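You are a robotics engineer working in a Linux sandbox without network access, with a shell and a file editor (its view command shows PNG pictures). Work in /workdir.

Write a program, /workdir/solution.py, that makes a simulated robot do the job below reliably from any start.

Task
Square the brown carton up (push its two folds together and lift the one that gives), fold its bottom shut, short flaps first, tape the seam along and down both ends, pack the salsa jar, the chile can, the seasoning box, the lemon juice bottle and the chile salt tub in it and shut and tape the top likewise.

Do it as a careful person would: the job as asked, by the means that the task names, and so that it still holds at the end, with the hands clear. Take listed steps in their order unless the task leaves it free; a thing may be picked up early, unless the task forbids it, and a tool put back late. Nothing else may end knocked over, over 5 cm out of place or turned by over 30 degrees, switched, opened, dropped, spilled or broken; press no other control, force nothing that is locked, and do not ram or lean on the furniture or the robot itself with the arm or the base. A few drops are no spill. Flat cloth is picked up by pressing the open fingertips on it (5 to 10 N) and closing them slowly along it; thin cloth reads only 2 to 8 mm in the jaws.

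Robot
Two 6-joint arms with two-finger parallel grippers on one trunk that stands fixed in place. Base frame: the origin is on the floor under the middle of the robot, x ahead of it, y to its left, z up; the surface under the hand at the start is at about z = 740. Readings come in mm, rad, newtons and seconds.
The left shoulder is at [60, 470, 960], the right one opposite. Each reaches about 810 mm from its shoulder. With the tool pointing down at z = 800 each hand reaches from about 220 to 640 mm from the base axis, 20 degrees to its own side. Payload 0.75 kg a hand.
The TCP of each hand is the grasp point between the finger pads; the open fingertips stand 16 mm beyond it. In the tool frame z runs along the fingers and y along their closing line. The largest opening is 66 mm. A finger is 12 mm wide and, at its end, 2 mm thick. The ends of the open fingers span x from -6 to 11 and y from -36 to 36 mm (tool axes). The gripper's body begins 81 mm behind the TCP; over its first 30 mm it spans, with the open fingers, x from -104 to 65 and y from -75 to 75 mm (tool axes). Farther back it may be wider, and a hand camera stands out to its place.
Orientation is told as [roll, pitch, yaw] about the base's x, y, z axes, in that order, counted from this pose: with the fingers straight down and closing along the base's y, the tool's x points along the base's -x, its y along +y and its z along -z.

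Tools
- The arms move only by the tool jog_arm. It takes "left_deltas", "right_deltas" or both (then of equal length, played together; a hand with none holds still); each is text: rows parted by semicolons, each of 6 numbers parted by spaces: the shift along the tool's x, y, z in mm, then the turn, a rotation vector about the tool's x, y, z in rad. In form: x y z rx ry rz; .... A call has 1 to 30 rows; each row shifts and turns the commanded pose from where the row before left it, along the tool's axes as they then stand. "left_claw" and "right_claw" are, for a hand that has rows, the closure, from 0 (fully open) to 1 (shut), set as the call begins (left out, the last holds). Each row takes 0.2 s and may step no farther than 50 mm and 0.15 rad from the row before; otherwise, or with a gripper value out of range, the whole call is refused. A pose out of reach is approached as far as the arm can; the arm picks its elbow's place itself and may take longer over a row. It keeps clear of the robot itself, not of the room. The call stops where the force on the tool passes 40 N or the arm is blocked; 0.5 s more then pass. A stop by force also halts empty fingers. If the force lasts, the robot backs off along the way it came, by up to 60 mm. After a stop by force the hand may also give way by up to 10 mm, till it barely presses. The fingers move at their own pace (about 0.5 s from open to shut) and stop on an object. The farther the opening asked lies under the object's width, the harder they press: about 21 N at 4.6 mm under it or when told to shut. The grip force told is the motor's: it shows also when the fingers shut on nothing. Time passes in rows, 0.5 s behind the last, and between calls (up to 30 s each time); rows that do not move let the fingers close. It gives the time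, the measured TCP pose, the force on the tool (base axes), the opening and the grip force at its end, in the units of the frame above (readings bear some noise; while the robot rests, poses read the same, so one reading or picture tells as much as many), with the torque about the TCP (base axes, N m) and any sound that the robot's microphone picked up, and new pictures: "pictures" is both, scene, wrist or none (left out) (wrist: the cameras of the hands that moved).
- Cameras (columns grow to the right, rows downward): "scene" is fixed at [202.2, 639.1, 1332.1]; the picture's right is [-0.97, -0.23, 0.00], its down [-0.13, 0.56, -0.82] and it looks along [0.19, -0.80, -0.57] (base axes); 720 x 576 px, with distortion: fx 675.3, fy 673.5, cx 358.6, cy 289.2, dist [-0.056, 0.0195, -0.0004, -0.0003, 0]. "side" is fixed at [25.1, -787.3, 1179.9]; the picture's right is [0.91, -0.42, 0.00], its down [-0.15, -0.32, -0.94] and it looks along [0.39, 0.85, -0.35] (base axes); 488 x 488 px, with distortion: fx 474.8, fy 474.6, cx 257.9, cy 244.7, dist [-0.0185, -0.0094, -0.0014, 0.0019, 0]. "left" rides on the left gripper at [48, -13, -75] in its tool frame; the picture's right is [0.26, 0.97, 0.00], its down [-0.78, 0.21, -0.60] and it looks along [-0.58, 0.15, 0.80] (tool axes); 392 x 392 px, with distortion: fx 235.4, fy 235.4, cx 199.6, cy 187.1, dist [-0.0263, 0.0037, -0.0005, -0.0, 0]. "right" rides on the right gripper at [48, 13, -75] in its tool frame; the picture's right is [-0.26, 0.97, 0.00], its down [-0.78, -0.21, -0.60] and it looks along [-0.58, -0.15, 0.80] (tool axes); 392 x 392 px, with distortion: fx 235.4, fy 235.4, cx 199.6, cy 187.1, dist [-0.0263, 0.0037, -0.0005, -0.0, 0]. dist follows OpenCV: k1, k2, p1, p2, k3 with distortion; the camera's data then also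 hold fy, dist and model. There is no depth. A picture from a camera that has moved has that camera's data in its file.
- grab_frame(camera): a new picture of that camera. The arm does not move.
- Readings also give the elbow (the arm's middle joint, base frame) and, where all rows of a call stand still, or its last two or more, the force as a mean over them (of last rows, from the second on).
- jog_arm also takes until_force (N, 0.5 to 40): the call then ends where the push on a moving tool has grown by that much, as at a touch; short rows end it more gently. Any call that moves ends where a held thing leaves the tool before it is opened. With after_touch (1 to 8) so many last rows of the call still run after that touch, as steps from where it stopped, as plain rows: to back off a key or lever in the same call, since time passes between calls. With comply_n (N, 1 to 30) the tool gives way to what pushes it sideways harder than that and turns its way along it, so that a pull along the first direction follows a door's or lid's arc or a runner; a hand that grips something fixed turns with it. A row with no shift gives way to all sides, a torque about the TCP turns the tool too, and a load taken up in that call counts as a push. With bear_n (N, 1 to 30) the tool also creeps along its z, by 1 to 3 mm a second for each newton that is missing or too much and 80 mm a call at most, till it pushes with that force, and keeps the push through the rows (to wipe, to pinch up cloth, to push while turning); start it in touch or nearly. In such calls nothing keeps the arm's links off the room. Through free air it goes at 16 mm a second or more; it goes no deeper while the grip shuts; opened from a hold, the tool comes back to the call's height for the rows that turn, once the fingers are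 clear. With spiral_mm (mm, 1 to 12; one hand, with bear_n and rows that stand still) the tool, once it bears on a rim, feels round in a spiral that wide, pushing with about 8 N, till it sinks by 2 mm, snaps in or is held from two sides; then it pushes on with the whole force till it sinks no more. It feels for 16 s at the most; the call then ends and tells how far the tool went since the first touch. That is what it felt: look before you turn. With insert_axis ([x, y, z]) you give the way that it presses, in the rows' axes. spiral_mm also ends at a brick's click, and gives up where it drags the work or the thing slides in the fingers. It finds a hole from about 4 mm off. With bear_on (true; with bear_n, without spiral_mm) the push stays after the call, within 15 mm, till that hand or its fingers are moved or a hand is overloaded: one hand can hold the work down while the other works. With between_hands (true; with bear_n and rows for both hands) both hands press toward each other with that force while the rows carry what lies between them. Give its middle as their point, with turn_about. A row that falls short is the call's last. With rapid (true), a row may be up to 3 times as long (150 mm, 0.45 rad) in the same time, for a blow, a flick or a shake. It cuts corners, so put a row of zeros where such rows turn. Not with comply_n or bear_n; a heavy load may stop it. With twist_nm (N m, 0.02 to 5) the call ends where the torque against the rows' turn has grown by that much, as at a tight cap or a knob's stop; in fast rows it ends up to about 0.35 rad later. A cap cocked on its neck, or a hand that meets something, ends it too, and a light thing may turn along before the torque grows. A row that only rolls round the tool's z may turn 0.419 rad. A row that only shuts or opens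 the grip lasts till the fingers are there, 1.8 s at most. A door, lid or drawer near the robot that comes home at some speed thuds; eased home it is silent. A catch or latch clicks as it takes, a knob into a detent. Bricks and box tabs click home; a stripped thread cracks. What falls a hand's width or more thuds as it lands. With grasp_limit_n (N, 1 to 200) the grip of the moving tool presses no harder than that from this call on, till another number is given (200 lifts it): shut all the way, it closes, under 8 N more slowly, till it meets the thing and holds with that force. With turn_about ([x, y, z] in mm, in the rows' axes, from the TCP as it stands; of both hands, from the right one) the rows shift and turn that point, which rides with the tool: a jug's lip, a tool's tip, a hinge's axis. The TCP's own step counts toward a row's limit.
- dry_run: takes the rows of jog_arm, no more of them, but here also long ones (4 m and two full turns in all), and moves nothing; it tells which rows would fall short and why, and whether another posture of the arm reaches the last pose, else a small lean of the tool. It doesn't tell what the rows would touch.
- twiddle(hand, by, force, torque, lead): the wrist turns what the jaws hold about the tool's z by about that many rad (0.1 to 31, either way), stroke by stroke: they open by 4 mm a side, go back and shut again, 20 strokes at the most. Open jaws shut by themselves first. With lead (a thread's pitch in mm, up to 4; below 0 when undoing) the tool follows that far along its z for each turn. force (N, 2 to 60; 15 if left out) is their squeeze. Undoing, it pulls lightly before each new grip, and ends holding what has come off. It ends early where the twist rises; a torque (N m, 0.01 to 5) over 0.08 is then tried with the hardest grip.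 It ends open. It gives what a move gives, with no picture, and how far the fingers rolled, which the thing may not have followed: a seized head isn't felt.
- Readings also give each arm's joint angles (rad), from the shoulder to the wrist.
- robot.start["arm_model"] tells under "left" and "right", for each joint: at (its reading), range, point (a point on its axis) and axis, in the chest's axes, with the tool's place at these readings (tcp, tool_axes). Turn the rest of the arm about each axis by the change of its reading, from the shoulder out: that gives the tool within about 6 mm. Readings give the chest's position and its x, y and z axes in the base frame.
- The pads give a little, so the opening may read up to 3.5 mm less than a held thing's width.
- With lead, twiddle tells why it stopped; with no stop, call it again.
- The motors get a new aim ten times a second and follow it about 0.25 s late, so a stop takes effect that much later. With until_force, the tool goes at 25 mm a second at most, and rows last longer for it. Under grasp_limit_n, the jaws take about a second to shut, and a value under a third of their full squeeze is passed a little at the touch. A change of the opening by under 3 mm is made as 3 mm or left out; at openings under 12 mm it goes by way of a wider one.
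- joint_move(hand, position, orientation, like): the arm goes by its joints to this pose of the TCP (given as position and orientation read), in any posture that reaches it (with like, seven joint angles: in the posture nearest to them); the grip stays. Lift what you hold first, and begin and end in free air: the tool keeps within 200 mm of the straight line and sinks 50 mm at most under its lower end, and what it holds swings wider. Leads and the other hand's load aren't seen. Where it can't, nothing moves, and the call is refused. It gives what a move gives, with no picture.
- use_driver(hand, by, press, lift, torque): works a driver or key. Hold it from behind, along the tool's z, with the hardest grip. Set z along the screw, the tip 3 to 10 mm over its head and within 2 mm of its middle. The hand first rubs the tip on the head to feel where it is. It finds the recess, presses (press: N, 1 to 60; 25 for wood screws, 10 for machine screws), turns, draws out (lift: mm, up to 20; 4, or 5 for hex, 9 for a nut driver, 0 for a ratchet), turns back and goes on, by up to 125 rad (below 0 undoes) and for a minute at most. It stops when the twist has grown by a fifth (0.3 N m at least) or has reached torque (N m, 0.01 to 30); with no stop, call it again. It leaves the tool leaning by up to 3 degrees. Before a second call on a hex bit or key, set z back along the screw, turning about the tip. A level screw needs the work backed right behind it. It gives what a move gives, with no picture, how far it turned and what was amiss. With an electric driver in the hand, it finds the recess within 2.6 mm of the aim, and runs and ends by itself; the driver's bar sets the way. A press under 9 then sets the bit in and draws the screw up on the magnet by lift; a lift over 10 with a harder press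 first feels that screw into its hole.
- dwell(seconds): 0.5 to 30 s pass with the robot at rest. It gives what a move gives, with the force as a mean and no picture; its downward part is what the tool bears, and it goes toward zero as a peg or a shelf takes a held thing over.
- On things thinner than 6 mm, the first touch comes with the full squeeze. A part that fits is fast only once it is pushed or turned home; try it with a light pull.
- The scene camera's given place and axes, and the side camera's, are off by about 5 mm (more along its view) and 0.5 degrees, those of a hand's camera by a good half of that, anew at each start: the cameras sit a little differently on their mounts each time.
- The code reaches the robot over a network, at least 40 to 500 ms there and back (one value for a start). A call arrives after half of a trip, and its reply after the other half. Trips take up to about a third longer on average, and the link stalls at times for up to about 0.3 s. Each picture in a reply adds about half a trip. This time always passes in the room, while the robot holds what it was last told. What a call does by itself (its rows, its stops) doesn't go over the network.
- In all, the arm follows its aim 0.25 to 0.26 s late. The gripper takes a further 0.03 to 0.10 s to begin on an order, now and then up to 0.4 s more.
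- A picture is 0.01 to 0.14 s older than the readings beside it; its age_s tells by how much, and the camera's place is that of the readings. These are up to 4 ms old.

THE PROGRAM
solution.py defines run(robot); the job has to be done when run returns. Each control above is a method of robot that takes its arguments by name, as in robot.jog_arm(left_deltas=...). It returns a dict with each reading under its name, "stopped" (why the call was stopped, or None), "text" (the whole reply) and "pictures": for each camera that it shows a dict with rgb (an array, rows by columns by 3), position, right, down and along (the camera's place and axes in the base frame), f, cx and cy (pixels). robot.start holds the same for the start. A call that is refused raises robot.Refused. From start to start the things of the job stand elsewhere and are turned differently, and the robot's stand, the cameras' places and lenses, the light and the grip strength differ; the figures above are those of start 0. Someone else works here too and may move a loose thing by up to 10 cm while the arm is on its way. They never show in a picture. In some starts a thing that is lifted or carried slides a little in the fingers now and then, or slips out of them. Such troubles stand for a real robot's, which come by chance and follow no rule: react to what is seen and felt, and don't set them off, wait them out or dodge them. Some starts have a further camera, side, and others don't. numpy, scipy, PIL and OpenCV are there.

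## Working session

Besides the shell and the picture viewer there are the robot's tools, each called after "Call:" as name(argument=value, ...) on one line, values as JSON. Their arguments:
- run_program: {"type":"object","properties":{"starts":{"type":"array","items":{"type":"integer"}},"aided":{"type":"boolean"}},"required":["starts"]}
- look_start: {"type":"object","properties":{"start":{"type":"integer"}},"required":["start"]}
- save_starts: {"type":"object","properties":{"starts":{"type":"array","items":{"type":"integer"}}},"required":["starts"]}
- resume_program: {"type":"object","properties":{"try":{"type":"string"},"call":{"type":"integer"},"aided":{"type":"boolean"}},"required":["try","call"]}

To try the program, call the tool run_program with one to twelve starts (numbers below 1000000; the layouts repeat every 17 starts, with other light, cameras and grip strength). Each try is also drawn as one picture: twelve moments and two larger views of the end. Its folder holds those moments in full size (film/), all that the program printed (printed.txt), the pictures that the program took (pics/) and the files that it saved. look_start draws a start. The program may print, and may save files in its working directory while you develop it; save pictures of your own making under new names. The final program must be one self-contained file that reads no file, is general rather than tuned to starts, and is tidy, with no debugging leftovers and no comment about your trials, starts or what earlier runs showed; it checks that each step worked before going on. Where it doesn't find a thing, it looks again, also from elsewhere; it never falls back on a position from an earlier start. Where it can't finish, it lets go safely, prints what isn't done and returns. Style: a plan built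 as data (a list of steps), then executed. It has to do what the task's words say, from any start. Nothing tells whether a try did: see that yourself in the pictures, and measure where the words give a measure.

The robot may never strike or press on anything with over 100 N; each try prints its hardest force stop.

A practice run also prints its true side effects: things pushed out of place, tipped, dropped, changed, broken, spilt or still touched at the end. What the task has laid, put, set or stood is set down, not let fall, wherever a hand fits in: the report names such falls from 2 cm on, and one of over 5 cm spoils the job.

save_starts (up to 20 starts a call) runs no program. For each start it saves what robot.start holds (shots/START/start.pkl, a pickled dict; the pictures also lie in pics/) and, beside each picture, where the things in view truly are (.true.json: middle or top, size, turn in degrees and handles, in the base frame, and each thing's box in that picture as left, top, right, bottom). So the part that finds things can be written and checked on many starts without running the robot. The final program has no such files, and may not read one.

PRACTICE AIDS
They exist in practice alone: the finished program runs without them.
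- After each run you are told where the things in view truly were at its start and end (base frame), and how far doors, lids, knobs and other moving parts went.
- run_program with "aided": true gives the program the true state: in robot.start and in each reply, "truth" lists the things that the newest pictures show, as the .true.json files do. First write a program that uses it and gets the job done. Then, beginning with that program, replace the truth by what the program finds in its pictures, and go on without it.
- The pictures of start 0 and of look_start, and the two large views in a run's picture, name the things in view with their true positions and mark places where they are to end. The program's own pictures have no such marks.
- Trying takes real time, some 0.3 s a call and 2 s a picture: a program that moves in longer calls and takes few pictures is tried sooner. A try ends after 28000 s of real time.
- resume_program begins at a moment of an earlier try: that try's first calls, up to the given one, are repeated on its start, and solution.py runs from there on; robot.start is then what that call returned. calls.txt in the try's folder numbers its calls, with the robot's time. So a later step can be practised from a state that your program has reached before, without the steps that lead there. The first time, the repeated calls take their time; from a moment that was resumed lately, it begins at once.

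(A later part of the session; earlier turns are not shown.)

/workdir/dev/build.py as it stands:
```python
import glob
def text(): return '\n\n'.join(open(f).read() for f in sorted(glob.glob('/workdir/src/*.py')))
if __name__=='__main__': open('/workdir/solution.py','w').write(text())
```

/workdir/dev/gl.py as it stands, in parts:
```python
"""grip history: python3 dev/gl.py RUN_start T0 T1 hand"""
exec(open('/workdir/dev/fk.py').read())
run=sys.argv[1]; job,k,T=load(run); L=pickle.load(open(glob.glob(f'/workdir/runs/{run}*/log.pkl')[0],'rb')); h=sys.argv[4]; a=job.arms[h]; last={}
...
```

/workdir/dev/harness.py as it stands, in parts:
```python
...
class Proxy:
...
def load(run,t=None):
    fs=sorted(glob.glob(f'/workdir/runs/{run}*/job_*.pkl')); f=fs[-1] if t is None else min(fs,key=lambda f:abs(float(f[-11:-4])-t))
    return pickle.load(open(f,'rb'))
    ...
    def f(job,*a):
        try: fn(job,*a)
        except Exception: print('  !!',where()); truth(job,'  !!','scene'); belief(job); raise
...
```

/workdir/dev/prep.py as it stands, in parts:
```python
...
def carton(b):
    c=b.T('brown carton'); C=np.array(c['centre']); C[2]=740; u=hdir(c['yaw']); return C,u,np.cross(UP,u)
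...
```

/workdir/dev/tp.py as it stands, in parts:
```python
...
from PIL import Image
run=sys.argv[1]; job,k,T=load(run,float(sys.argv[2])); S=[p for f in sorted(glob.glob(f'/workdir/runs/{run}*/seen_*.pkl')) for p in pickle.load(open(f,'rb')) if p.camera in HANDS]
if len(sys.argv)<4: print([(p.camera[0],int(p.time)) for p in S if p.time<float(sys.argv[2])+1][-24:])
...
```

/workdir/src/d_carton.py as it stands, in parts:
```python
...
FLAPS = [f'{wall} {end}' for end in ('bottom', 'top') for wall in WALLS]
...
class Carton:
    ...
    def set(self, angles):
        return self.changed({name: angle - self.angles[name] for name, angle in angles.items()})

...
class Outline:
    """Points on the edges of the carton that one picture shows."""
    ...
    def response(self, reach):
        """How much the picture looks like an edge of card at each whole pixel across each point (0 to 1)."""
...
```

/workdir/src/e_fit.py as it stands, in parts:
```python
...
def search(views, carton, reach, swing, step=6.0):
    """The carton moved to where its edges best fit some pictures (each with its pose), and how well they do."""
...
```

```bash
cd /workdir; sed -n '/^class Outline/,/^def search_scores/p' src/d_carton.py src/e_fit.py | head -90; cat > /tmp/z.py <<'E'
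exec(open('/workdir/dev/fk.py').read())
import re
for d in sorted(glob.glob('/workdir/runs/12[15]_*')):
    L=open(d+'/full.txt').read(); t=float(re.search(r'== 15 \S+ (\S+)',L)[1]); run=d.split('/')[-1]
    job,k,T=load(run,t); f=min(glob.glob(d+'/seen_*.pkl'),key=lambda f:abs(float(f[-11:-4])-t)); P=pickle.load(open(f,'rb'))
    for i in range(0,len(P),2):
        views=job.views(P[i:i+2]); c=job.carton.set({'left top':-50.,'right top':-50.}); c=search(views,c,24,10,4.0)[0]
        for name in ('left top','right top'):
            def fit(angle):
                plates, total = c.set({name: angle}).plates(), 0.0
                for view in views:
                    o = Outline(*view, plates, 14.0); total += ((o.response(2)[0].max(1) - 0.45) * (o.index == 4 + FLAPS.index(name))).sum()
                return total
            print(run,i,name[0],' '.join('%4.1f'%fit(a) for a in np.arange(-80,9,4.)))
E
timeout 250 python3 /tmp/z.py
```

```text
class Outline:
    """Points on the edges of the carton that one picture shows."""

    def __init__(self, picture, pose, plates, spacing=9.0, whole=False):
        middles, frames, halves = plates
        index, local, along, inward, hinge = [], [], [], [], []
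        for k, half in enumerate(halves):
            eye = (pose[0] - middles[k]) @ frames[k]
            face, shut = np.sign(eye[2]), k >= 4 and abs(frames[k][:, 2] @ frames[k % 4][:, 2]) < 0.01
            for axis, sign in itertools.product((0, 1), (-1, 1)):
                joined = k < 4 or (axis == 1 and sign < 0)
                if axis == 1 and (k < 4 or shut and sign > 0):
                    continue
                count = max(3, int(2 * half[1 - axis] / spacing))
                points = np.zeros((count, 3))
                points[:, axis] = sign * half[axis]
                points[:, 1 - axis] = np.linspace(-1, 1, count) * (half[1 - axis] - 4)
                rim_shows = sign * eye[axis] > half[axis]
                points[:, 2] = half[2] * (-face if rim_shows and not joined else face)
                index += [k] * count
                local.append(points)
                along += [np.eye(3)[1 - axis]] * count
                inward += [-sign * np.eye(3)[axis]] * count
                hinge += [joined] * count
        self.index, self.local, self.hinge = np.array(index), np.vstack(local), np.array(hinge)
        points = self.points(plates)
        pixels, depth = picture.project(points, pose)
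        tangent, inner = (picture.project(points + np.einsum('nij,nj->ni', frames[self.index], np.array(way)), pose)[0]
                          - pixels for way in (along, inward))
        length = np.linalg.norm(tangent, axis=1)
        keep = picture.shows(pixels, depth) & ~hidden(points, pose[0], LEDGE_PLATE, -4.0)
        keep = whole | keep & (length > 0.25 * picture.focal[0] / np.maximum(depth, 1))
        keep[keep] = ~hidden(points[keep], pose[0], plates)
        self.along = np.einsum('nij,nj->ni', frames[self.index], np.array(along))[keep]
        self.index, self.local, self.hinge = self.index[keep], self.local[keep], self.hinge[keep]
        self.pixels, self.tangent = pixels[keep], tangent[keep] / length[keep, None]
        self.normal = self.tangent[:, ::-1] * [1, -1]
        self.normal *= np.where((self.normal * inner[keep]).sum(1) > 0, -1, 1)[:, None]
        self.picture = picture

    def points(self, plates):
        return plates[0][self.index] + np.einsum('nij,nj->ni', plates[1][self.index], self.local)

    def response(self, reach):
        """How much the picture looks like an edge of card at each whole pixel across each point (0 to 1)."""
        picture = self.picture
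        steps = np.arange(-reach - 3, reach + 4)
        grid = self.pixels[:, None] + steps[None, :, None] * self.normal[:, None]
        tones = sum(picture.sample(picture.tones, grid + shift * self.tangent[:, None]) for shift in (-3, -1, 1, 3)) / 4
        jump = (tones[:, 4:-2] - tones[:, 2:-4]) * [1.0, 2.5, 1.0]
        edge = np.linalg.norm(jump, axis=-1)
        light = tones[..., 0]
        crease = np.maximum(np.minimum(light[:, :-6], light[:, 6:]) - light[:, 3:-3], 0)
        strength = np.where(self.hinge[:, None], np.maximum(edge, 2.5 * crease), edge)
        card = (tones[:, :-6, 1] + tones[:, :-6, 2] > 0.15) | (tones[:, :-6, 0] > 5.3)
        seen = picture.shows(grid[:, 3:-3], np.full(strength.shape, 100.0))
        return strength ** 2 / (strength ** 2 + 0.07 ** 2) * card * seen, strength

    def match(self, sigma):
        """Where the edges are found (pixels along the normals) and how sure that is."""
        reach = int(np.ceil(2.5 * sigma)) + 1
        score, strength = self.response(reach)
        offsets = np.arange(-reach, reach + 1)
        peak = np.zeros(score.shape, bool)
        peak[:, 1:-1] = (strength[:, 1:-1] >= strength[:, :-2]) & (strength[:, 1:-1] > strength[:, 2:])
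        score = score * peak
        best = np.clip((score * np.exp(-0.5 * (offsets / (1.5 * sigma)) ** 2)).argmax(1), 1, 2 * reach - 1)
        rows = np.arange(len(best))
        a, b, c = (strength[rows, best + k] for k in (-1, 0, 1))
        return offsets[best] + np.clip(0.5 * (a - c) / np.minimum(a - 2 * b + c, -1e-6), -0.5, 0.5), score[rows, best]
class Calibration:
    """What the readings are off by: each joint's zero and each camera's seat."""
    SLOTS = {'left': slice(0, 12), 'right': slice(12, 24), 'scene': slice(24, 30), 'side': slice(30, 36)}
    SPREAD = np.array(([0.04] * 6 + [3.0] * 3 + [0.006] * 3) * 2 + ([6.0] * 3 + [0.009] * 3) * 2)

    def __init__(self, linkages):
        self.linkages = linkages
        self.value, self.weight = np.zeros(36), np.diag(self.SPREAD ** -2)

    def zero(self, hand):
        return self.value[self.SLOTS[hand]][:6]

    def camera(self, picture, value=None):
        """Where a picture was truly taken from."""
        value = (self.value if value is None else value)[self.SLOTS[picture.camera]]
        place, frame = picture.told
        if picture.joints is not None:
            read, true = (self.linkages[picture.camera].pose(picture.joints + k * value[:6]) for k in (0, 1))
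            swing = true[1] @ read[1].T
            place, frame = true[0] + swing @ (place - read[0]), swing @ frame
121_start13 0 l  4.8  4.8  4.4  4.5  5.3  9.1 10.2 11.9 15.5 14.4  7.4  7.2  7.2  6.4  7.0  9.0  8.1  8.5 12.2 13.8 11.9  8.2  7.3
121_start13 0 r  2.6  4.0  4.4  4.6  5.2  6.3  8.2 12.8 13.3  9.2  6.5  7.2  5.9  6.6  7.7  6.9  4.7  6.4  8.7 10.0  8.9  7.7  6.5
121_start14 0 l  3.2  3.2  3.4  4.2  6.0  9.7 11.1 15.1 15.3 11.0  7.7  6.6  6.1  5.9  6.9 10.4  8.7 10.8 14.9 14.8 13.3  8.8  6.7
121_start14 0 r  2.8  3.8  4.6  5.3  7.4 12.7 15.1 17.4 19.5 18.8 10.8  8.4  7.3  8.4  9.0 12.8 10.7 10.7 14.4 14.6 12.1  8.3  7.8
121_start14 2 l  3.1  3.4  3.4  4.2  7.9 10.2 11.0 15.0 15.1  9.3  7.5  7.1  7.0  6.4  7.2 10.4  9.1 10.6 14.8 14.7 13.7  7.9  6.4
121_start14 2 r  4.7  4.8  5.9  6.2  8.4 12.3 14.2 18.9 18.6 13.5 10.9  8.8  7.5  8.6  8.8 13.6 10.5 10.3 14.4 15.1 12.7  9.6  8.3
121_start15 0 l  2.5  2.8  3.3  3.4  7.5 11.8 12.1 12.6 16.2 13.8  6.2  4.7  4.6  4.3  5.7  9.0  6.5  7.3 11.8 12.9 12.1  7.3  5.6
121_start15 0 r  3.2  3.6  3.5  4.9  9.9 11.5 13.1 17.6 17.7 14.6  7.4  5.8  5.3  4.7  6.1  8.8  7.8  8.4 11.9 12.1 12.0  7.5  7.1
121_start16 0 l  1.7  1.9  2.5  3.7  7.6 12.6 13.5 16.1 15.8 11.2  7.6  7.0  6.6  6.7  7.0 10.9  9.2 10.9 15.5 15.4 13.1  7.8  6.2
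121_start16 0 r  4.5  5.4  6.0  6.5  9.6 12.0 13.5 18.2 18.7 15.1  9.5  7.6  6.2  7.4  8.0 10.9  9.6  9.6 13.7 12.9 10.9  5.9  6.3
125_start18 0 l  5.4  5.8  6.4  6.5  8.6 13.0 14.2 16.2 16.6 13.2  9.8  7.9  7.3  5.9  5.5 11.0  7.6  8.8 11.7 11.5 10.5  7.4  5.6
125_start18 0 r  5.6  6.3  7.1  7.9  9.0 11.2 13.1 17.5 18.1 15.1 13.6 13.0 11.9 10.3 10.4 10.7 10.4 13.0 13.4 13.0 10.5  8.7  7.5
125_start19 0 l  4.0  4.5  4.9  5.1  5.9  8.8  8.7 12.9 10.9  6.1  3.9  2.6  2.1  1.7  4.5  5.9  6.2  8.7 11.3 12.1 10.1  7.4  5.0
125_start19 0 r  3.6  4.0  4.5  5.5 10.7 14.1 15.4 18.5 18.2 12.5 10.6  9.1  7.3  7.6  8.3 11.8  9.9 10.0 12.7 10.9 11.8  7.7  5.5
125_start20 0 l  4.3  3.7  3.7  4.3  6.3  9.5  9.6 13.1 13.6  5.6  3.2  2.4  1.6  1.6  2.4  5.7  3.9  8.8 12.8 13.2 13.4  9.6  7.8
125_start20 0 r  3.4  4.0  4.6  5.0  9.4 11.3 13.5 15.2 18.5 16.8 10.5  8.3  8.0  8.9  9.1 11.7 10.7 12.8 14.9 15.1 14.2 10.1  6.6
125_start21 0 l  2.6  2.4  2.9  4.1  6.2 12.3 13.3 16.2 16.3 11.1  9.5  8.7  7.7  7.1  7.6 12.2 10.3 11.0 14.8 15.6 13.2  7.2  5.2
125_start21 0 r  2.4  3.0  3.8  5.3 10.1 12.2 14.9 18.4 19.1 15.9 10.5  8.4  7.2  8.3  8.9 12.1 10.9 11.6 14.0 13.9 11.8  6.6  6.6
```

```bash
cd /workdir && grep -n "spread_flaps" -A45 src/n_pack.py | head -120 && cmp solution.py dev/built_v3.py && echo same
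```

```text
5:def spread_flaps(job):
6-    """Bend the short top flaps outward, so that a hand fits between them."""
7-    rig, shut = job.rig, dict.fromkeys(HANDS, 0)
8-    for attempt in range(3):
9-        centre(job)
10-        carton = job.carton
11-        flaps = upper_flaps(carton, standing(carton)[1])
12-        way = [(30, 52), (0, 55), (-28, 47), (-48, 26), (-56, 2), (-52, -16), (-58, 20), (-45, 100)]
13-        rig.travel(tucking(carton, 30, 100, 25, 0), claw=shut, within=4)
14-        rig.go(*[tucking(carton, *point, 25, 0) for point in way], step=11)
15-        job.believe(carton.set(dict.fromkeys(flaps, -50.0)))
16-        job.observe(dict.fromkeys(flaps, (-80, 8)))
17-        if max(job.carton.angles[flap] for flap in flaps) < -36:
18-            return
19-    raise Trouble('the top flaps do not stay spread')
20-
21-
22-def slot(job, thing):
23-    """Where a thing is to stand in the carton, and its yaw. Of two that share a row, each takes its own side."""
24-    (middle, along, far), (at, across, partner) = standing(job.carton), SLOTS[thing.name]
25-    other = job.groceries[partner].foot
26-    side = np.sign((middle if other[2] == FLOOR_Z else thing.foot) @ along - other @ along)
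27-    return level(middle + side * at * along + across * far) + FLOOR_Z * UP, bearing(far)
28-
29-
30-def entering(job, hand, pose, foot):
31-    """The way of a hand in over the end of the carton and down to the pose that sets a thing on its foot."""
32-    middle, along, far = standing(job.carton)
33-    inward = far * ((middle - foot) @ far)
34-    return [raised(pose, level(middle - foot) + 95 * SIDE[hand] * along - 0.5 * inward + 165 * UP),
35-            raised(pose, 0.1 * inward + 100 * UP), pose]
36-
37-
38-def best_entry(job, hand, thing, foot, poses):
39-    """Of some poses that set a thing in the carton: the merit, the room around the hand and the index of the best."""
40-    rig, found = job.rig, [(-99.0, -99.0, 0)]
41-    blocks = [Block(block.middle + 15 * block.frame[:, 2], block.half + 15 * UP, block.frame) for block in job.carton.blocks()]
42-    blocks += [other.blocks()[0] for other in job.groceries.values() if other.foot[2] == FLOOR_Z and other is not thing]
43-    points = hand_points(hand, thing.grip + 8)
44-    for k, pose in enumerate(poses):
45-        q = rig.posture(hand, pose, 0.15)
46-        room = -99 if q is None else min(block.distance(pose[0] + points @ pose[1].T).min() for block in blocks)
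47-        if room > -4 and rig.workable(hand, entering(job, hand, pose, foot), room=0.1):
48-            found.append((min(room, 14) - 1.5 * abs(q[5] - q[0]), room, k))
49-    return max(found)
50-
same
```

```bash
cd /workdir && cat src/z_plan.py && cat src/y_recover.py
```

```text
PLAN = [
    ('find the carton', survey),
    ('find the tape gun and the groceries', find_things),
    ('make room on the table', clear_table),
    ('slide the flat carton into place', straighten),
    ('lift the right fold', start_fold),
    ('push the folds together', push_folds),
    ('square the carton up', square_up),
    ('stand the carton bottom up', stand_up),
    ('fold the short bottom flaps', fold_short_flaps),
    ('start the long bottom flaps', start_long_flaps),
    ('fold the long bottom flaps', fold_long_flaps),
    ('tape half of the bottom', tape_half),
    ('turn the carton round', turn_round),
    ('tape the other half of the bottom', tape_half),
    ('turn the carton over', turn_over),
    ('spread the top flaps', spread_flaps),
    ('pack the salsa jar', pack, 'salsa jar'),
    ('pack the chile can', pack, 'chile can'),
    ('pack the seasoning box', pack, 'seasoning box'),
    ('pack the lemon juice bottle', pack, 'lemon juice bottle'),
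    ('pack the chile salt tub', pack, 'chile salt tub'),
    ('fold the short top flaps', fold_short_top_flaps),
    ('fold the far top flap over them', fork_far_flap),
    ('fold the long top flaps', fold_long_flaps),
    ('tape half of the top', tape_half),
    ('turn the carton round', turn_round),
    ('tape the other half of the top', tape_half),
    ('put the tape gun back', return_gun),
]


def perform(job, name, action, *arguments):
    """Do one step, taking it up afresh when it goes wrong; tells whether it was done."""
    before = job.carton
    for attempt in range(7):
        try:
            if attempt:
                take_stock(job, before)
            action(job, *arguments)
            return True
        except Exception as trouble:
            print(f'Trouble in the step "{name}": {trouble}')
            withdraw(job)
    return False


def run(robot):
    job = Job(robot)
    for number, step in enumerate(PLAN):
        if not perform(job, *step):
            print('Not done:', '; '.join(name for name, *_ in PLAN[number:]))
            return
    withdraw(job)
    print('The carton is packed, shut and taped.')
def let_go(job, hand):
    """Lower whatever a hand grips until it rests, open the fingers and draw the hand back."""
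    rig, arm = job.rig, job.arms[hand]
    if arm.grip > 4 and arm.gap > 1.5:
        lowest = arm.points(arm.joints, arm.gap)[:, 2].min()
        for depth in np.linspace(lowest - TABLE_Z, 0, 5)[:-1]:
            if rig.joint_path(hand, line(arm.target, raised(arm.pose, -depth))):
                rig.go({hand: raised(arm.pose, -depth)}, step=5, until_force=8)
                break
        rig.claw({hand: min(arm.gap + 25, 66)})
    arm.carry([])
    for back, up in ((35, 70), (35, 30), (0, 70), (35, 0), (0, 30)):
        way = [backed(arm.pose, back), raised(backed(arm.pose, back), float(up))]
        if arm.pose[0][2] < 1000 and rig.joint_path(hand, line(arm.target, way[0]) + line(*way)):
            rig.go(*[{hand: pose} for pose in way], step=12, grasp_limit_n=200)
            return


def free_hand(job, hand):
    """Put away what a hand carries."""
    for thing in [job.gun, *job.groceries.values()]:
        if job.arms[hand].cargo and thing.name not in job.rig.things:
            check_hold(job, hand, thing)
            lay_gun(job) if thing is job.gun else set_aside(job, hand, thing)


def withdraw(job):
    """Get both hands empty and clear of the work, as far as can be."""
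    for hand in sorted(HANDS, key=lambda hand: bool(job.arms[hand].cargo)):
        for action in (free_hand, let_go):
            with contextlib.suppress(Trouble, job.rig.robot.Refused):
                action(job, hand)
    for hand in sorted(HANDS, key=lambda hand: SIDE[hand] * job.arms[hand].pose[0][1], reverse=True):
        with contextlib.suppress(Trouble, job.rig.robot.Refused):
            job.rest(hand)
            job.rig.anchor(hand)


def loose_angles(carton):
    """The angles of the carton that can change by mishap, with their ranges."""
    if abs(carton.frame[2, 1]) < 0.5:
        return {'walls': (2, 100)}
    _, along, far = standing(carton)
    if min(carton.angles[flap] for flap in upper_flaps(carton, far)) > 80:
        return {}
    walls = {'walls': (54, 104)} if carton.frame[2, 1] < 0 else {}
    return {**walls, **dict.fromkeys(upper_flaps(carton, far), (-28, 80)), **dict.fromkeys(upper_flaps(carton, along), (-60, 100))}


def take_stock(job, before):
    """Find again what a step that went wrong may have moved; the carton may still be as it was before the step."""
    if job.site is None:
        return
    job.rig.things['carton'] += before.blocks()
    pictures = [job.rig.picture(camera) for camera in job.rig.fixed_cameras]
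    pictures += job.look({hand: job.viewpoint(hand, job.carton.middle, 340) for hand in HANDS})
    fits = [job.locate(pictures, loose_angles(guess), 130, guess) for guess in (before, job.carton)]
    require(job.accept(max(fits, key=Fit.score)), 'the carton was not found again')
    for thing in [job.gun, *job.groceries.values()]:
        if thing.name not in job.rig.things:
            try:
                find_again(job, thing)
            except Trouble as trouble:
                print(f'Trouble in taking stock: {trouble}')
                withdraw(job)
```

```bash
cd /workdir && sed -i 's/job.observe(dict.fromkeys(flaps, (-80, 8)))/job.observe(dict.fromkeys(flaps, (-80, -16)))/' src/n_pack.py && python3 dev/build.py && cp solution.py dev/built_v4.py && diff dev/built_v3.py dev/built_v4.py; python3 -c "import ast;ast.parse(open('/workdir/solution.py').read())"
```

```text
2319c2319
<         job.observe(dict.fromkeys(flaps, (-80, 8)))
---
>         job.observe(dict.fromkeys(flaps, (-80, -16)))
```

Call:
run_program(starts=[45,47,49,50,52,53,54,55])

```text
start 45: the program ran to its end; ended at 1325 s after 635 calls; force stops 1, the hardest at 40 N; side effects: none; picture: runs/131_start45/film.png
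truly, at the start (base frame, mm): brown carton middle [299.0, 23.0, 742.0], turned -104.0 degrees; salsa jar middle [526.0, -11.0, 778.0], turned -179.0 degrees; brown carton inside top [253.0, 34.0, 813.0], turned -104.0 degrees; chile can middle [291.0, 221.0, 770.0], turned -60.0 degrees; seasoning box middle [494.0, 166.0, 779.0], turned 58.0 degrees; lemon juice bottle middle [457.0, -91.0, 782.0], turned 27.0 degrees; chile salt tub middle [512.0, -211.0, 781.0], turned 175.0 degrees; brown carton back wall middle [265.0, -113.0, 751.0], turned to 178.0 degrees (shut 90.0, open 0.0); brown carton left wall middle [307.0, 57.0, 748.0], turned to 2.0 degrees (shut 90.0, open 0.0); brown carton left bottom flap middle [225.0, 77.0, 748.0], turned to 0.0 degrees (shut 90.0, open 0.0); brown carton back top flap middle [352.0, -134.0, 751.0], turned to 0.0 degrees (shut 90.0, open 0.0); brown carton right wall middle [257.0, -147.0, 744.0], turned to 2.0 degrees (shut 90.0, open 0.0); brown carton back bottom flap middle [179.0, -92.0, 751.0], turned to 0.0 degrees (shut 90.0, open 0.0); brown carton left top flap middle [390.0, 37.0, 748.0], turned to 0.0 degrees (shut 90.0, open 0.0); brown carton right top flap middle [340.0, -167.0, 744.0], turned to -0.0 degrees (shut 90.0, open 0.0); brown carton front bottom flap middle [213.0, 44.0, 742.0], turned to 0.0 degrees (shut 90.0, open 0.0)
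truly, at the end (base frame, mm): brown carton middle [389.0, -2.0, 795.0], turned -93.0 degrees; salsa jar middle [277.0, 49.0, 785.0], turned -161.0 degrees; chile can middle [273.0, -37.0, 777.0], turned -35.0 degrees; seasoning box middle [340.0, 1.0, 782.0], turned 177.0 degrees; lemon juice bottle middle [361.0, 57.0, 789.0], turned 34.0 degrees; chile salt tub middle [353.0, -58.0, 788.0], turned 101.0 degrees; red tape gun middle [353.0, -331.0, 769.0], turned 5.0 degrees; brown carton right top flap middle [312.0, -70.0, 844.0], turned to 90.0 degrees (shut 90.0, open 0.0); brown carton left top flap middle [321.0, 72.0, 844.0], turned to 90.0 degrees (shut 90.0, open 0.0); brown carton right wall middle [311.0, -106.0, 795.0], turned to 88.7 degrees (shut 90.0, open 0.0); brown carton left wall middle [322.0, 107.0, 795.0], turned to 88.7 degrees (shut 90.0, open 0.0); white pit collar middle [441.0, 480.0, 749.0], turned -90.0 degrees; brown carton back top flap middle [281.0, 1.0, 848.0], turned to 90.3 degrees (shut 90.0, open 0.0); bamboo stake middle [592.0, 420.0, 852.0], turned -90.0 degrees; brown carton front top flap middle [353.0, 0.0, 848.0], turned to 90.3 degrees (shut 90.0, open 0.0); tall press post middle [230.0, -631.0, 790.0], turned -90.0 degrees
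truly, parts that move: brown carton back wall turns from 90 (shut) to 0 (open) degrees: 178 at the start, 45 to 178 on the way, 91.3 at the end; brown carton left wall turns from 90 (shut) to 0 (open) degrees: 2 at the start, 2 to 135 on the way, 88.7 at the end; brown carton left bottom flap turns from 90 (shut) to 0 (open) degrees: 0 at the start, 0 to 165.1 on the way, 89.7 at the end; brown carton back top flap turns from 90 (shut) to 0 (open) degrees: 0 at the start, -2.8 to 90.3 on the way, 90.3 at the end; brown carton right wall turns from 90 (shut) to 0 (open) degrees: 2 at the start, 2 to 135 on the way, 88.7 at the end; brown carton back bottom flap turns from 90 (shut) to 0 (open) degrees: 0 at the start, -15.5 to 90.3 on the way, 90 at the end; brown carton left top flap turns from 90 (shut) to 0 (open) degrees: 0 at the start, -49.7 to 97.9 on the way, 90 at the end; brown carton right top flap turns from 90 (shut) to 0 (open) degrees: -0 at the start, -49.8 to 97.7 on the way, 90 at the end
Trouble in the step "pack the salsa jar": the arm was stopped: stopped in row 4 (left hand): the force on the tool passed its limit at 40 N (the readings are from after the stop); the commanded pose is now the measured one
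The carton is packed, shut and taped.

start 47: the program ran to its end; ended at 1017 s after 564 calls; force stops 0; side effects: none; picture: runs/131_start47/film.png
truly, at the start (base frame, mm): brown carton middle [293.0, 91.0, 742.0], turned -96.0 degrees; salsa jar middle [285.0, 310.0, 778.0], turned 124.0 degrees; brown carton inside top [246.0, 96.0, 813.0], turned -96.0 degrees; chile can middle [414.0, 347.0, 770.0], turned -179.0 degrees; seasoning box middle [489.0, 265.0, 779.0], turned 150.0 degrees; lemon juice bottle middle [494.0, 31.0, 782.0], turned -63.0 degrees; chile salt tub middle [511.0, -116.0, 781.0], turned -100.0 degrees; brown carton back wall middle [278.0, -48.0, 751.0], turned to 178.0 degrees (shut 90.0, open 0.0); brown carton back top flap middle [366.0, -58.0, 751.0], turned to 0.0 degrees (shut 90.0, open 0.0); brown carton right wall middle [274.0, -83.0, 744.0], turned to 2.0 degrees (shut 90.0, open 0.0); brown carton back bottom flap middle [189.0, -38.0, 751.0], turned to 0.0 degrees (shut 90.0, open 0.0); brown carton left wall middle [297.0, 126.0, 748.0], turned to 2.0 degrees (shut 90.0, open 0.0); brown carton right top flap middle [358.0, -92.0, 744.0], turned to -0.0 degrees (shut 90.0, open 0.0); brown carton front top flap middle [381.0, 82.0, 742.0], turned to 0.0 degrees (shut 90.0, open 0.0); brown carton right bottom flap middle [189.0, -74.0, 744.0], turned to -0.0 degrees (shut 90.0, open 0.0); brown carton front bottom flap middle [204.0, 101.0, 742.0], turned to 0.0 degrees (shut 90.0, open 0.0)
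truly, at the end (base frame, mm): brown carton middle [218.0, -2.0, 795.0], turned 88.0 degrees; chile can middle [328.0, -51.0, 777.0], turned -41.0 degrees; seasoning box middle [266.0, 0.0, 783.0], turned 178.0 degrees; chile salt tub middle [253.0, -62.0, 788.0], turned 58.0 degrees; red tape gun middle [357.0, -230.0, 769.0], turned 6.0 degrees; brown carton left top flap middle [286.0, -75.0, 847.0], turned to 85.1 degrees (shut 90.0, open 0.0); tall press post middle [230.0, -531.0, 790.0], turned -90.0 degrees; brown carton right top flap middle [293.0, 68.0, 846.0], turned to 86.8 degrees (shut 90.0, open 0.0); brown carton left wall middle [286.0, -110.0, 795.0], turned to 89.1 degrees (shut 90.0, open 0.0); brown carton right wall middle [294.0, 103.0, 795.0], turned to 89.1 degrees (shut 90.0, open 0.0); press lever middle [399.0, -463.0, 751.0], turned -90.0 degrees; brown carton front top flap middle [219.0, -2.0, 884.0], turned to 1.4 degrees (shut 90.0, open 0.0); short press post middle [230.0, -579.0, 778.0], turned -90.0 degrees; brown carton back top flap middle [337.0, -4.0, 874.0], turned to 42.7 degrees (shut 90.0, open 0.0); tall press post middle [230.0, -627.0, 790.0], turned -90.0 degrees; brown carton left bottom flap middle [286.0, -75.0, 746.0], turned to 89.8 degrees (shut 90.0, open 0.0)
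truly, parts that move: brown carton back wall turns from 90 (shut) to 0 (open) degrees: 178 at the start, 45 to 178 on the way, 90.9 at the end; brown carton back top flap turns from 90 (shut) to 0 (open) degrees: 0 at the start, -3.1 to 88.8 on the way, 42.7 at the end; brown carton right wall turns from 90 (shut) to 0 (open) degrees: 2 at the start, 2 to 135 on the way, 89.1 at the end; brown carton back bottom flap turns from 90 (shut) to 0 (open) degrees: 0 at the start, -15.6 to 90.3 on the way, 90.2 at the end; brown carton left wall turns from 90 (shut) to 0 (open) degrees: 2 at the start, 2 to 135 on the way, 89.1 at the end; brown carton right top flap turns from 90 (shut) to 0 (open) degrees: -0 at the start, -49 to 95.9 on the way, 86.8 at the end; brown carton front top flap turns from 90 (shut) to 0 (open) degrees: 0 at the start, -0.2 to 1.4 on the way, 1.4 at the end; brown carton right bottom flap turns from 90 (shut) to 0 (open) degrees: -0 at the start, -0 to 164.4 on the way, 89.8 at the end
Trouble in the step "fold the long top flaps": a hand fell short of a pose
Trouble in the step "fold the long top flaps": a hand fell short of a pose
Trouble in the step "fold the long top flaps": a hand fell short of a pose
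Trouble in the step "fold the long top flaps": a hand fell short of a pose
Trouble in the step "fold the long top flaps": a hand fell short of a pose
Trouble in the step "fold the long top flaps": a hand fell short of a pose
Trouble in the step "fold the long top flaps": a hand fell short of a pose
Not done: fold the long top flaps; tape half of the top; turn the carton round; tape the other half of the top; put the tape gun back

start 49: the simulator could not run this start; take another

start 50: the program ran to its end; ended at 1134 s after 635 calls; force stops 0; side effects: none; picture: runs/131_start50/film.png
truly, at the start (base frame, mm): brown carton middle [348.0, -35.0, 742.0], turned -109.0 degrees; salsa jar middle [342.0, 240.0, 778.0], turned 89.0 degrees; brown carton inside top [303.0, -19.0, 813.0], turned -109.0 degrees; chile can middle [301.0, 152.0, 770.0], turned 11.0 degrees; seasoning box middle [465.0, 170.0, 779.0], turned 12.0 degrees; lemon juice bottle middle [534.0, -74.0, 782.0], turned -9.0 degrees; chile salt tub middle [495.0, -201.0, 781.0], turned 15.0 degrees; brown carton back top flap middle [385.0, -196.0, 751.0], turned to 0.0 degrees (shut 90.0, open 0.0); brown carton back wall middle [301.0, -167.0, 751.0], turned to 178.0 degrees (shut 90.0, open 0.0); brown carton right top flap middle [370.0, -228.0, 744.0], turned to -0.0 degrees (shut 90.0, open 0.0); brown carton front top flap middle [431.0, -64.0, 742.0], turned to 0.0 degrees (shut 90.0, open 0.0); brown carton right wall middle [290.0, -200.0, 744.0], turned to 2.0 degrees (shut 90.0, open 0.0); brown carton left top flap middle [439.0, -29.0, 748.0], turned to 0.0 degrees (shut 90.0, open 0.0); brown carton left wall middle [359.0, -1.0, 748.0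], turned to 2.0 degrees (shut 90.0, open 0.0); brown carton back bottom flap middle [218.0, -137.0, 751.0], turned to 0.0 degrees (shut 90.0, open 0.0); bamboo stake middle [592.0, 370.0, 852.0], turned -90.0 degrees
truly, at the end (base frame, mm): brown carton middle [385.0, -2.0, 795.0], turned -95.0 degrees; salsa jar middle [269.0, -38.0, 785.0], turned -67.0 degrees; brown carton inside top [314.0, 4.0, 748.0], turned -95.0 degrees; chile can middle [278.0, 52.0, 777.0], turned -114.0 degrees; seasoning box middle [337.0, 2.0, 782.0], turned 174.0 degrees; lemon juice bottle middle [346.0, -51.0, 789.0], turned -65.0 degrees; chile salt tub middle [356.0, 58.0, 788.0], turned -100.0 degrees; red tape gun middle [361.0, -385.0, 769.0], turned 3.0 degrees; brown carton right top flap middle [307.0, -68.0, 844.0], turned to 90.0 degrees (shut 90.0, open 0.0); brown carton left top flap middle [320.0, 74.0, 844.0], turned to 90.0 degrees (shut 90.0, open 0.0); brown carton right wall middle [305.0, -103.0, 795.0], turned to 89.2 degrees (shut 90.0, open 0.0); brown carton left wall middle [322.0, 110.0, 795.0], turned to 89.2 degrees (shut 90.0, open 0.0); white pit collar middle [441.0, 430.0, 749.0], turned -90.0 degrees; yellow pit collar middle [391.0, 515.0, 749.0], turned -90.0 degrees; bamboo stake middle [592.0, 370.0, 852.0], turned -90.0 degrees; brown carton back top flap middle [277.0, 5.0, 848.0], turned to 90.3 degrees (shut 90.0, open 0.0)
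truly, parts that move: brown carton back top flap turns from 90 (shut) to 0 (open) degrees: 0 at the start, -1.7 to 90.4 on the way, 90.3 at the end; brown carton back wall turns from 90 (shut) to 0 (open) degrees: 178 at the start, 45 to 178 on the way, 90.8 at the end; brown carton right top flap turns from 90 (shut) to 0 (open) degrees: -0 at the start, -48.6 to 98.1 on the way, 90 at the end; brown carton front top flap turns from 90 (shut) to 0 (open) degrees: 0 at the start, -0.1 to 90.3 on the way, 90.3 at the end; brown carton right wall turns from 90 (shut) to 0 (open) degrees: 2 at the start, 2 to 135 on the way, 89.2 at the end; brown carton left top flap turns from 90 (shut) to 0 (open) degrees: 0 at the start, -49.5 to 97.7 on the way, 90 at the end; brown carton left wall turns from 90 (shut) to 0 (open) degrees: 2 at the start, 2 to 135 on the way, 89.2 at the end; brown carton back bottom flap turns from 90 (shut) to 0 (open) degrees: 0 at the start, -11.5 to 90.3 on the way, 90 at the end
The carton is packed, shut and taped.

start 52: the program ran to its end; ended at 1308 s after 684 calls; force stops 0; side effects: none; picture: runs/131_start52/film.png
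truly, at the start (base frame, mm): brown carton middle [409.0, -49.0, 742.0], turned -110.0 degrees; salsa jar middle [309.0, 146.0, 778.0], turned -176.0 degrees; brown carton inside top [365.0, -33.0, 813.0], turned -110.0 degrees; chile can middle [450.0, 123.0, 770.0], turned -90.0 degrees; seasoning box middle [581.0, -74.0, 779.0], turned 74.0 degrees; lemon juice bottle middle [585.0, 187.0, 782.0], turned 59.0 degrees; chile salt tub middle [597.0, -172.0, 781.0], turned 27.0 degrees; brown carton left bottom flap middle [341.0, 12.0, 748.0], turned to 0.0 degrees (shut 90.0, open 0.0); brown carton front bottom flap middle [325.0, -19.0, 742.0], turned to 0.0 degrees (shut 90.0, open 0.0); brown carton left wall middle [421.0, -16.0, 748.0], turned to 2.0 degrees (shut 90.0, open 0.0); brown carton back bottom flap middle [278.0, -151.0, 751.0], turned to 0.0 degrees (shut 90.0, open 0.0); brown carton right bottom flap middle [269.0, -185.0, 744.0], turned to -0.0 degrees (shut 90.0, open 0.0); brown carton back wall middle [361.0, -181.0, 751.0], turned to 178.0 degrees (shut 90.0, open 0.0); brown carton right wall middle [349.0, -214.0, 744.0], turned to 2.0 degrees (shut 90.0, open 0.0); brown carton left top flap middle [501.0, -45.0, 748.0], turned to 0.0 degrees (shut 90.0, open 0.0); brown carton front top flap middle [492.0, -80.0, 742.0], turned to 0.0 degrees (shut 90.0, open 0.0)
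truly, at the end (base frame, mm): brown carton middle [398.0, -5.0, 795.0], turned -92.0 degrees; salsa jar middle [288.0, 44.0, 785.0], turned 41.0 degrees; seasoning box middle [348.0, -4.0, 782.0], turned -2.0 degrees; lemon juice bottle middle [364.0, -64.0, 789.0], turned 46.0 degrees; chile salt tub middle [367.0, 56.0, 788.0], turned -17.0 degrees; brown carton right top flap middle [322.0, -75.0, 844.0], turned to 90.0 degrees (shut 90.0, open 0.0); brown carton left top flap middle [330.0, 67.0, 844.0], turned to 90.0 degrees (shut 90.0, open 0.0); brown carton right wall middle [321.0, -110.0, 795.0], turned to 88.5 degrees (shut 90.0, open 0.0); brown carton left wall middle [330.0, 103.0, 795.0], turned to 88.5 degrees (shut 90.0, open 0.0); red tape gun middle [453.0, -379.0, 769.0], turned 5.0 degrees; brown carton back top flap middle [290.0, -4.0, 848.0], turned to 90.3 degrees (shut 90.0, open 0.0); brown carton front top flap middle [362.0, -4.0, 848.0], turned to 90.3 degrees (shut 90.0, open 0.0); white pit collar middle [541.0, 430.0, 749.0], turned -90.0 degrees; yellow pit collar middle [491.0, 515.0, 749.0], turned -90.0 degrees; brown carton back wall middle [254.0, -2.0, 795.0], turned to 91.5 degrees (shut 90.0, open 0.0); tall press post middle [330.0, -681.0, 790.0], turned -90.0 degrees
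truly, parts that move: brown carton left bottom flap turns from 90 (shut) to 0 (open) degrees: 0 at the start, 0 to 164.3 on the way, 89.8 at the end; brown carton front bottom flap turns from 90 (shut) to 0 (open) degrees: 0 at the start, 0 to 90.4 on the way, 90.3 at the end; brown carton left wall turns from 90 (shut) to 0 (open) degrees: 2 at the start, 2 to 135 on the way, 88.5 at the end; brown carton back bottom flap turns from 90 (shut) to 0 (open) degrees: 0 at the start, -14.5 to 90.3 on the way, 90 at the end; brown carton right bottom flap turns from 90 (shut) to 0 (open) degrees: -0 at the start, -0 to 166.2 on the way, 89.7 at the end; brown carton back wall turns from 90 (shut) to 0 (open) degrees: 178 at the start, 45 to 178 on the way, 91.5 at the end; brown carton right wall turns from 90 (shut) to 0 (open) degrees: 2 at the start, 2 to 135 on the way, 88.5 at the end; brown carton left top flap turns from 90 (shut) to 0 (open) degrees: 0 at the start, -51 to 98.4 on the way, 90 at the end
Trouble in the step "tape the other half of the bottom": the arm was stopped: stopped in row 5 (right hand): the held thing left the tool; the commanded pose is now the measured one
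Trouble in the step "pack the lemon juice bottle": the arm was stopped: stopped in row 1 (left hand): the held thing left the tool; the commanded pose is now the measured one
The carton is packed, shut and taped.

start 53: the simulator could not run this start; take another

start 54: the simulator could not run this start; take another

start 55: the program ran to its end; ended at 1340 s after 623 calls; force stops 0; side effects: none; picture: runs/131_start55/film.png
truly, at the start (base frame, mm): brown carton middle [324.0, -75.0, 742.0], turned -84.0 degrees; salsa jar middle [461.0, 183.0, 778.0], turned 30.0 degrees; brown carton inside top [277.0, -81.0, 813.0], turned -84.0 degrees; chile can middle [288.0, 139.0, 770.0], turned 96.0 degrees; seasoning box middle [501.0, 21.0, 779.0], turned -35.0 degrees; lemon juice bottle middle [496.0, -118.0, 782.0], turned -69.0 degrees; chile salt tub middle [516.0, -221.0, 781.0], turned 165.0 degrees; brown carton left wall middle [320.0, -40.0, 748.0], turned to 2.0 degrees (shut 90.0, open 0.0); brown carton left top flap middle [405.0, -31.0, 748.0], turned to 0.0 degrees (shut 90.0, open 0.0); brown carton back wall middle [340.0, -214.0, 751.0], turned to 178.0 degrees (shut 90.0, open 0.0); brown carton back bottom flap middle [251.0, -224.0, 751.0], turned to 0.0 degrees (shut 90.0, open 0.0); brown carton right wall middle [344.0, -250.0, 744.0], turned to 2.0 degrees (shut 90.0, open 0.0); brown carton left bottom flap middle [236.0, -50.0, 748.0], turned to 0.0 degrees (shut 90.0, open 0.0); brown carton front top flap middle [413.0, -66.0, 742.0], turned to 0.0 degrees (shut 90.0, open 0.0); brown carton right bottom flap middle [259.0, -259.0, 744.0], turned to -0.0 degrees (shut 90.0, open 0.0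); brown carton back top flap middle [428.0, -205.0, 751.0], turned to 0.0 degrees (shut 90.0, open 0.0)
truly, at the end (base frame, mm): brown carton middle [390.0, -9.0, 795.0], turned -93.0 degrees; salsa jar middle [276.0, -49.0, 785.0], turned 176.0 degrees; brown carton inside top [318.0, -5.0, 748.0], turned -93.0 degrees; chile can middle [284.0, 40.0, 777.0], turned -37.0 degrees; seasoning box middle [343.0, -9.0, 782.0], turned -3.0 degrees; lemon juice bottle middle [351.0, -64.0, 789.0], turned -142.0 degrees; chile salt tub middle [363.0, 49.0, 788.0], turned 123.0 degrees; red tape gun middle [358.0, -383.0, 769.0], turned 5.0 degrees; brown carton right top flap middle [313.0, -76.0, 844.0], turned to 90.0 degrees (shut 90.0, open 0.0); brown carton right wall middle [311.0, -112.0, 795.0], turned to 89.4 degrees (shut 90.0, open 0.0); brown carton left top flap middle [323.0, 66.0, 844.0], turned to 90.0 degrees (shut 90.0, open 0.0); brown carton left wall middle [324.0, 101.0, 795.0], turned to 89.4 degrees (shut 90.0, open 0.0); white pit collar middle [441.0, 430.0, 749.0], turned -90.0 degrees; yellow pit collar middle [391.0, 515.0, 749.0], turned -90.0 degrees; brown carton back top flap middle [282.0, -4.0, 848.0], turned to 90.3 degrees (shut 90.0, open 0.0); bamboo stake middle [592.0, 370.0, 852.0], turned -90.0 degrees
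truly, parts that move: brown carton left wall turns from 90 (shut) to 0 (open) degrees: 2 at the start, 2 to 135 on the way, 89.4 at the end; brown carton left top flap turns from 90 (shut) to 0 (open) degrees: 0 at the start, -49.1 to 98.2 on the way, 90 at the end; brown carton back wall turns from 90 (shut) to 0 (open) degrees: 178 at the start, 45 to 178 on the way, 90.6 at the end; brown carton back bottom flap turns from 90 (shut) to 0 (open) degrees: 0 at the start, -8.7 to 90.3 on the way, 90 at the end; brown carton right wall turns from 90 (shut) to 0 (open) degrees: 2 at the start, 2 to 135 on the way, 89.4 at the end; brown carton left bottom flap turns from 90 (shut) to 0 (open) degrees: 0 at the start, 0 to 158.6 on the way, 89.7 at the end; brown carton front top flap turns from 90 (shut) to 0 (open) degrees: 0 at the start, -0.9 to 90.3 on the way, 90.3 at the end; brown carton right bottom flap turns from 90 (shut) to 0 (open) degrees: -0 at the start, -0 to 160.1 on the way, 89.7 at the end
The carton is packed, shut and taped.
```

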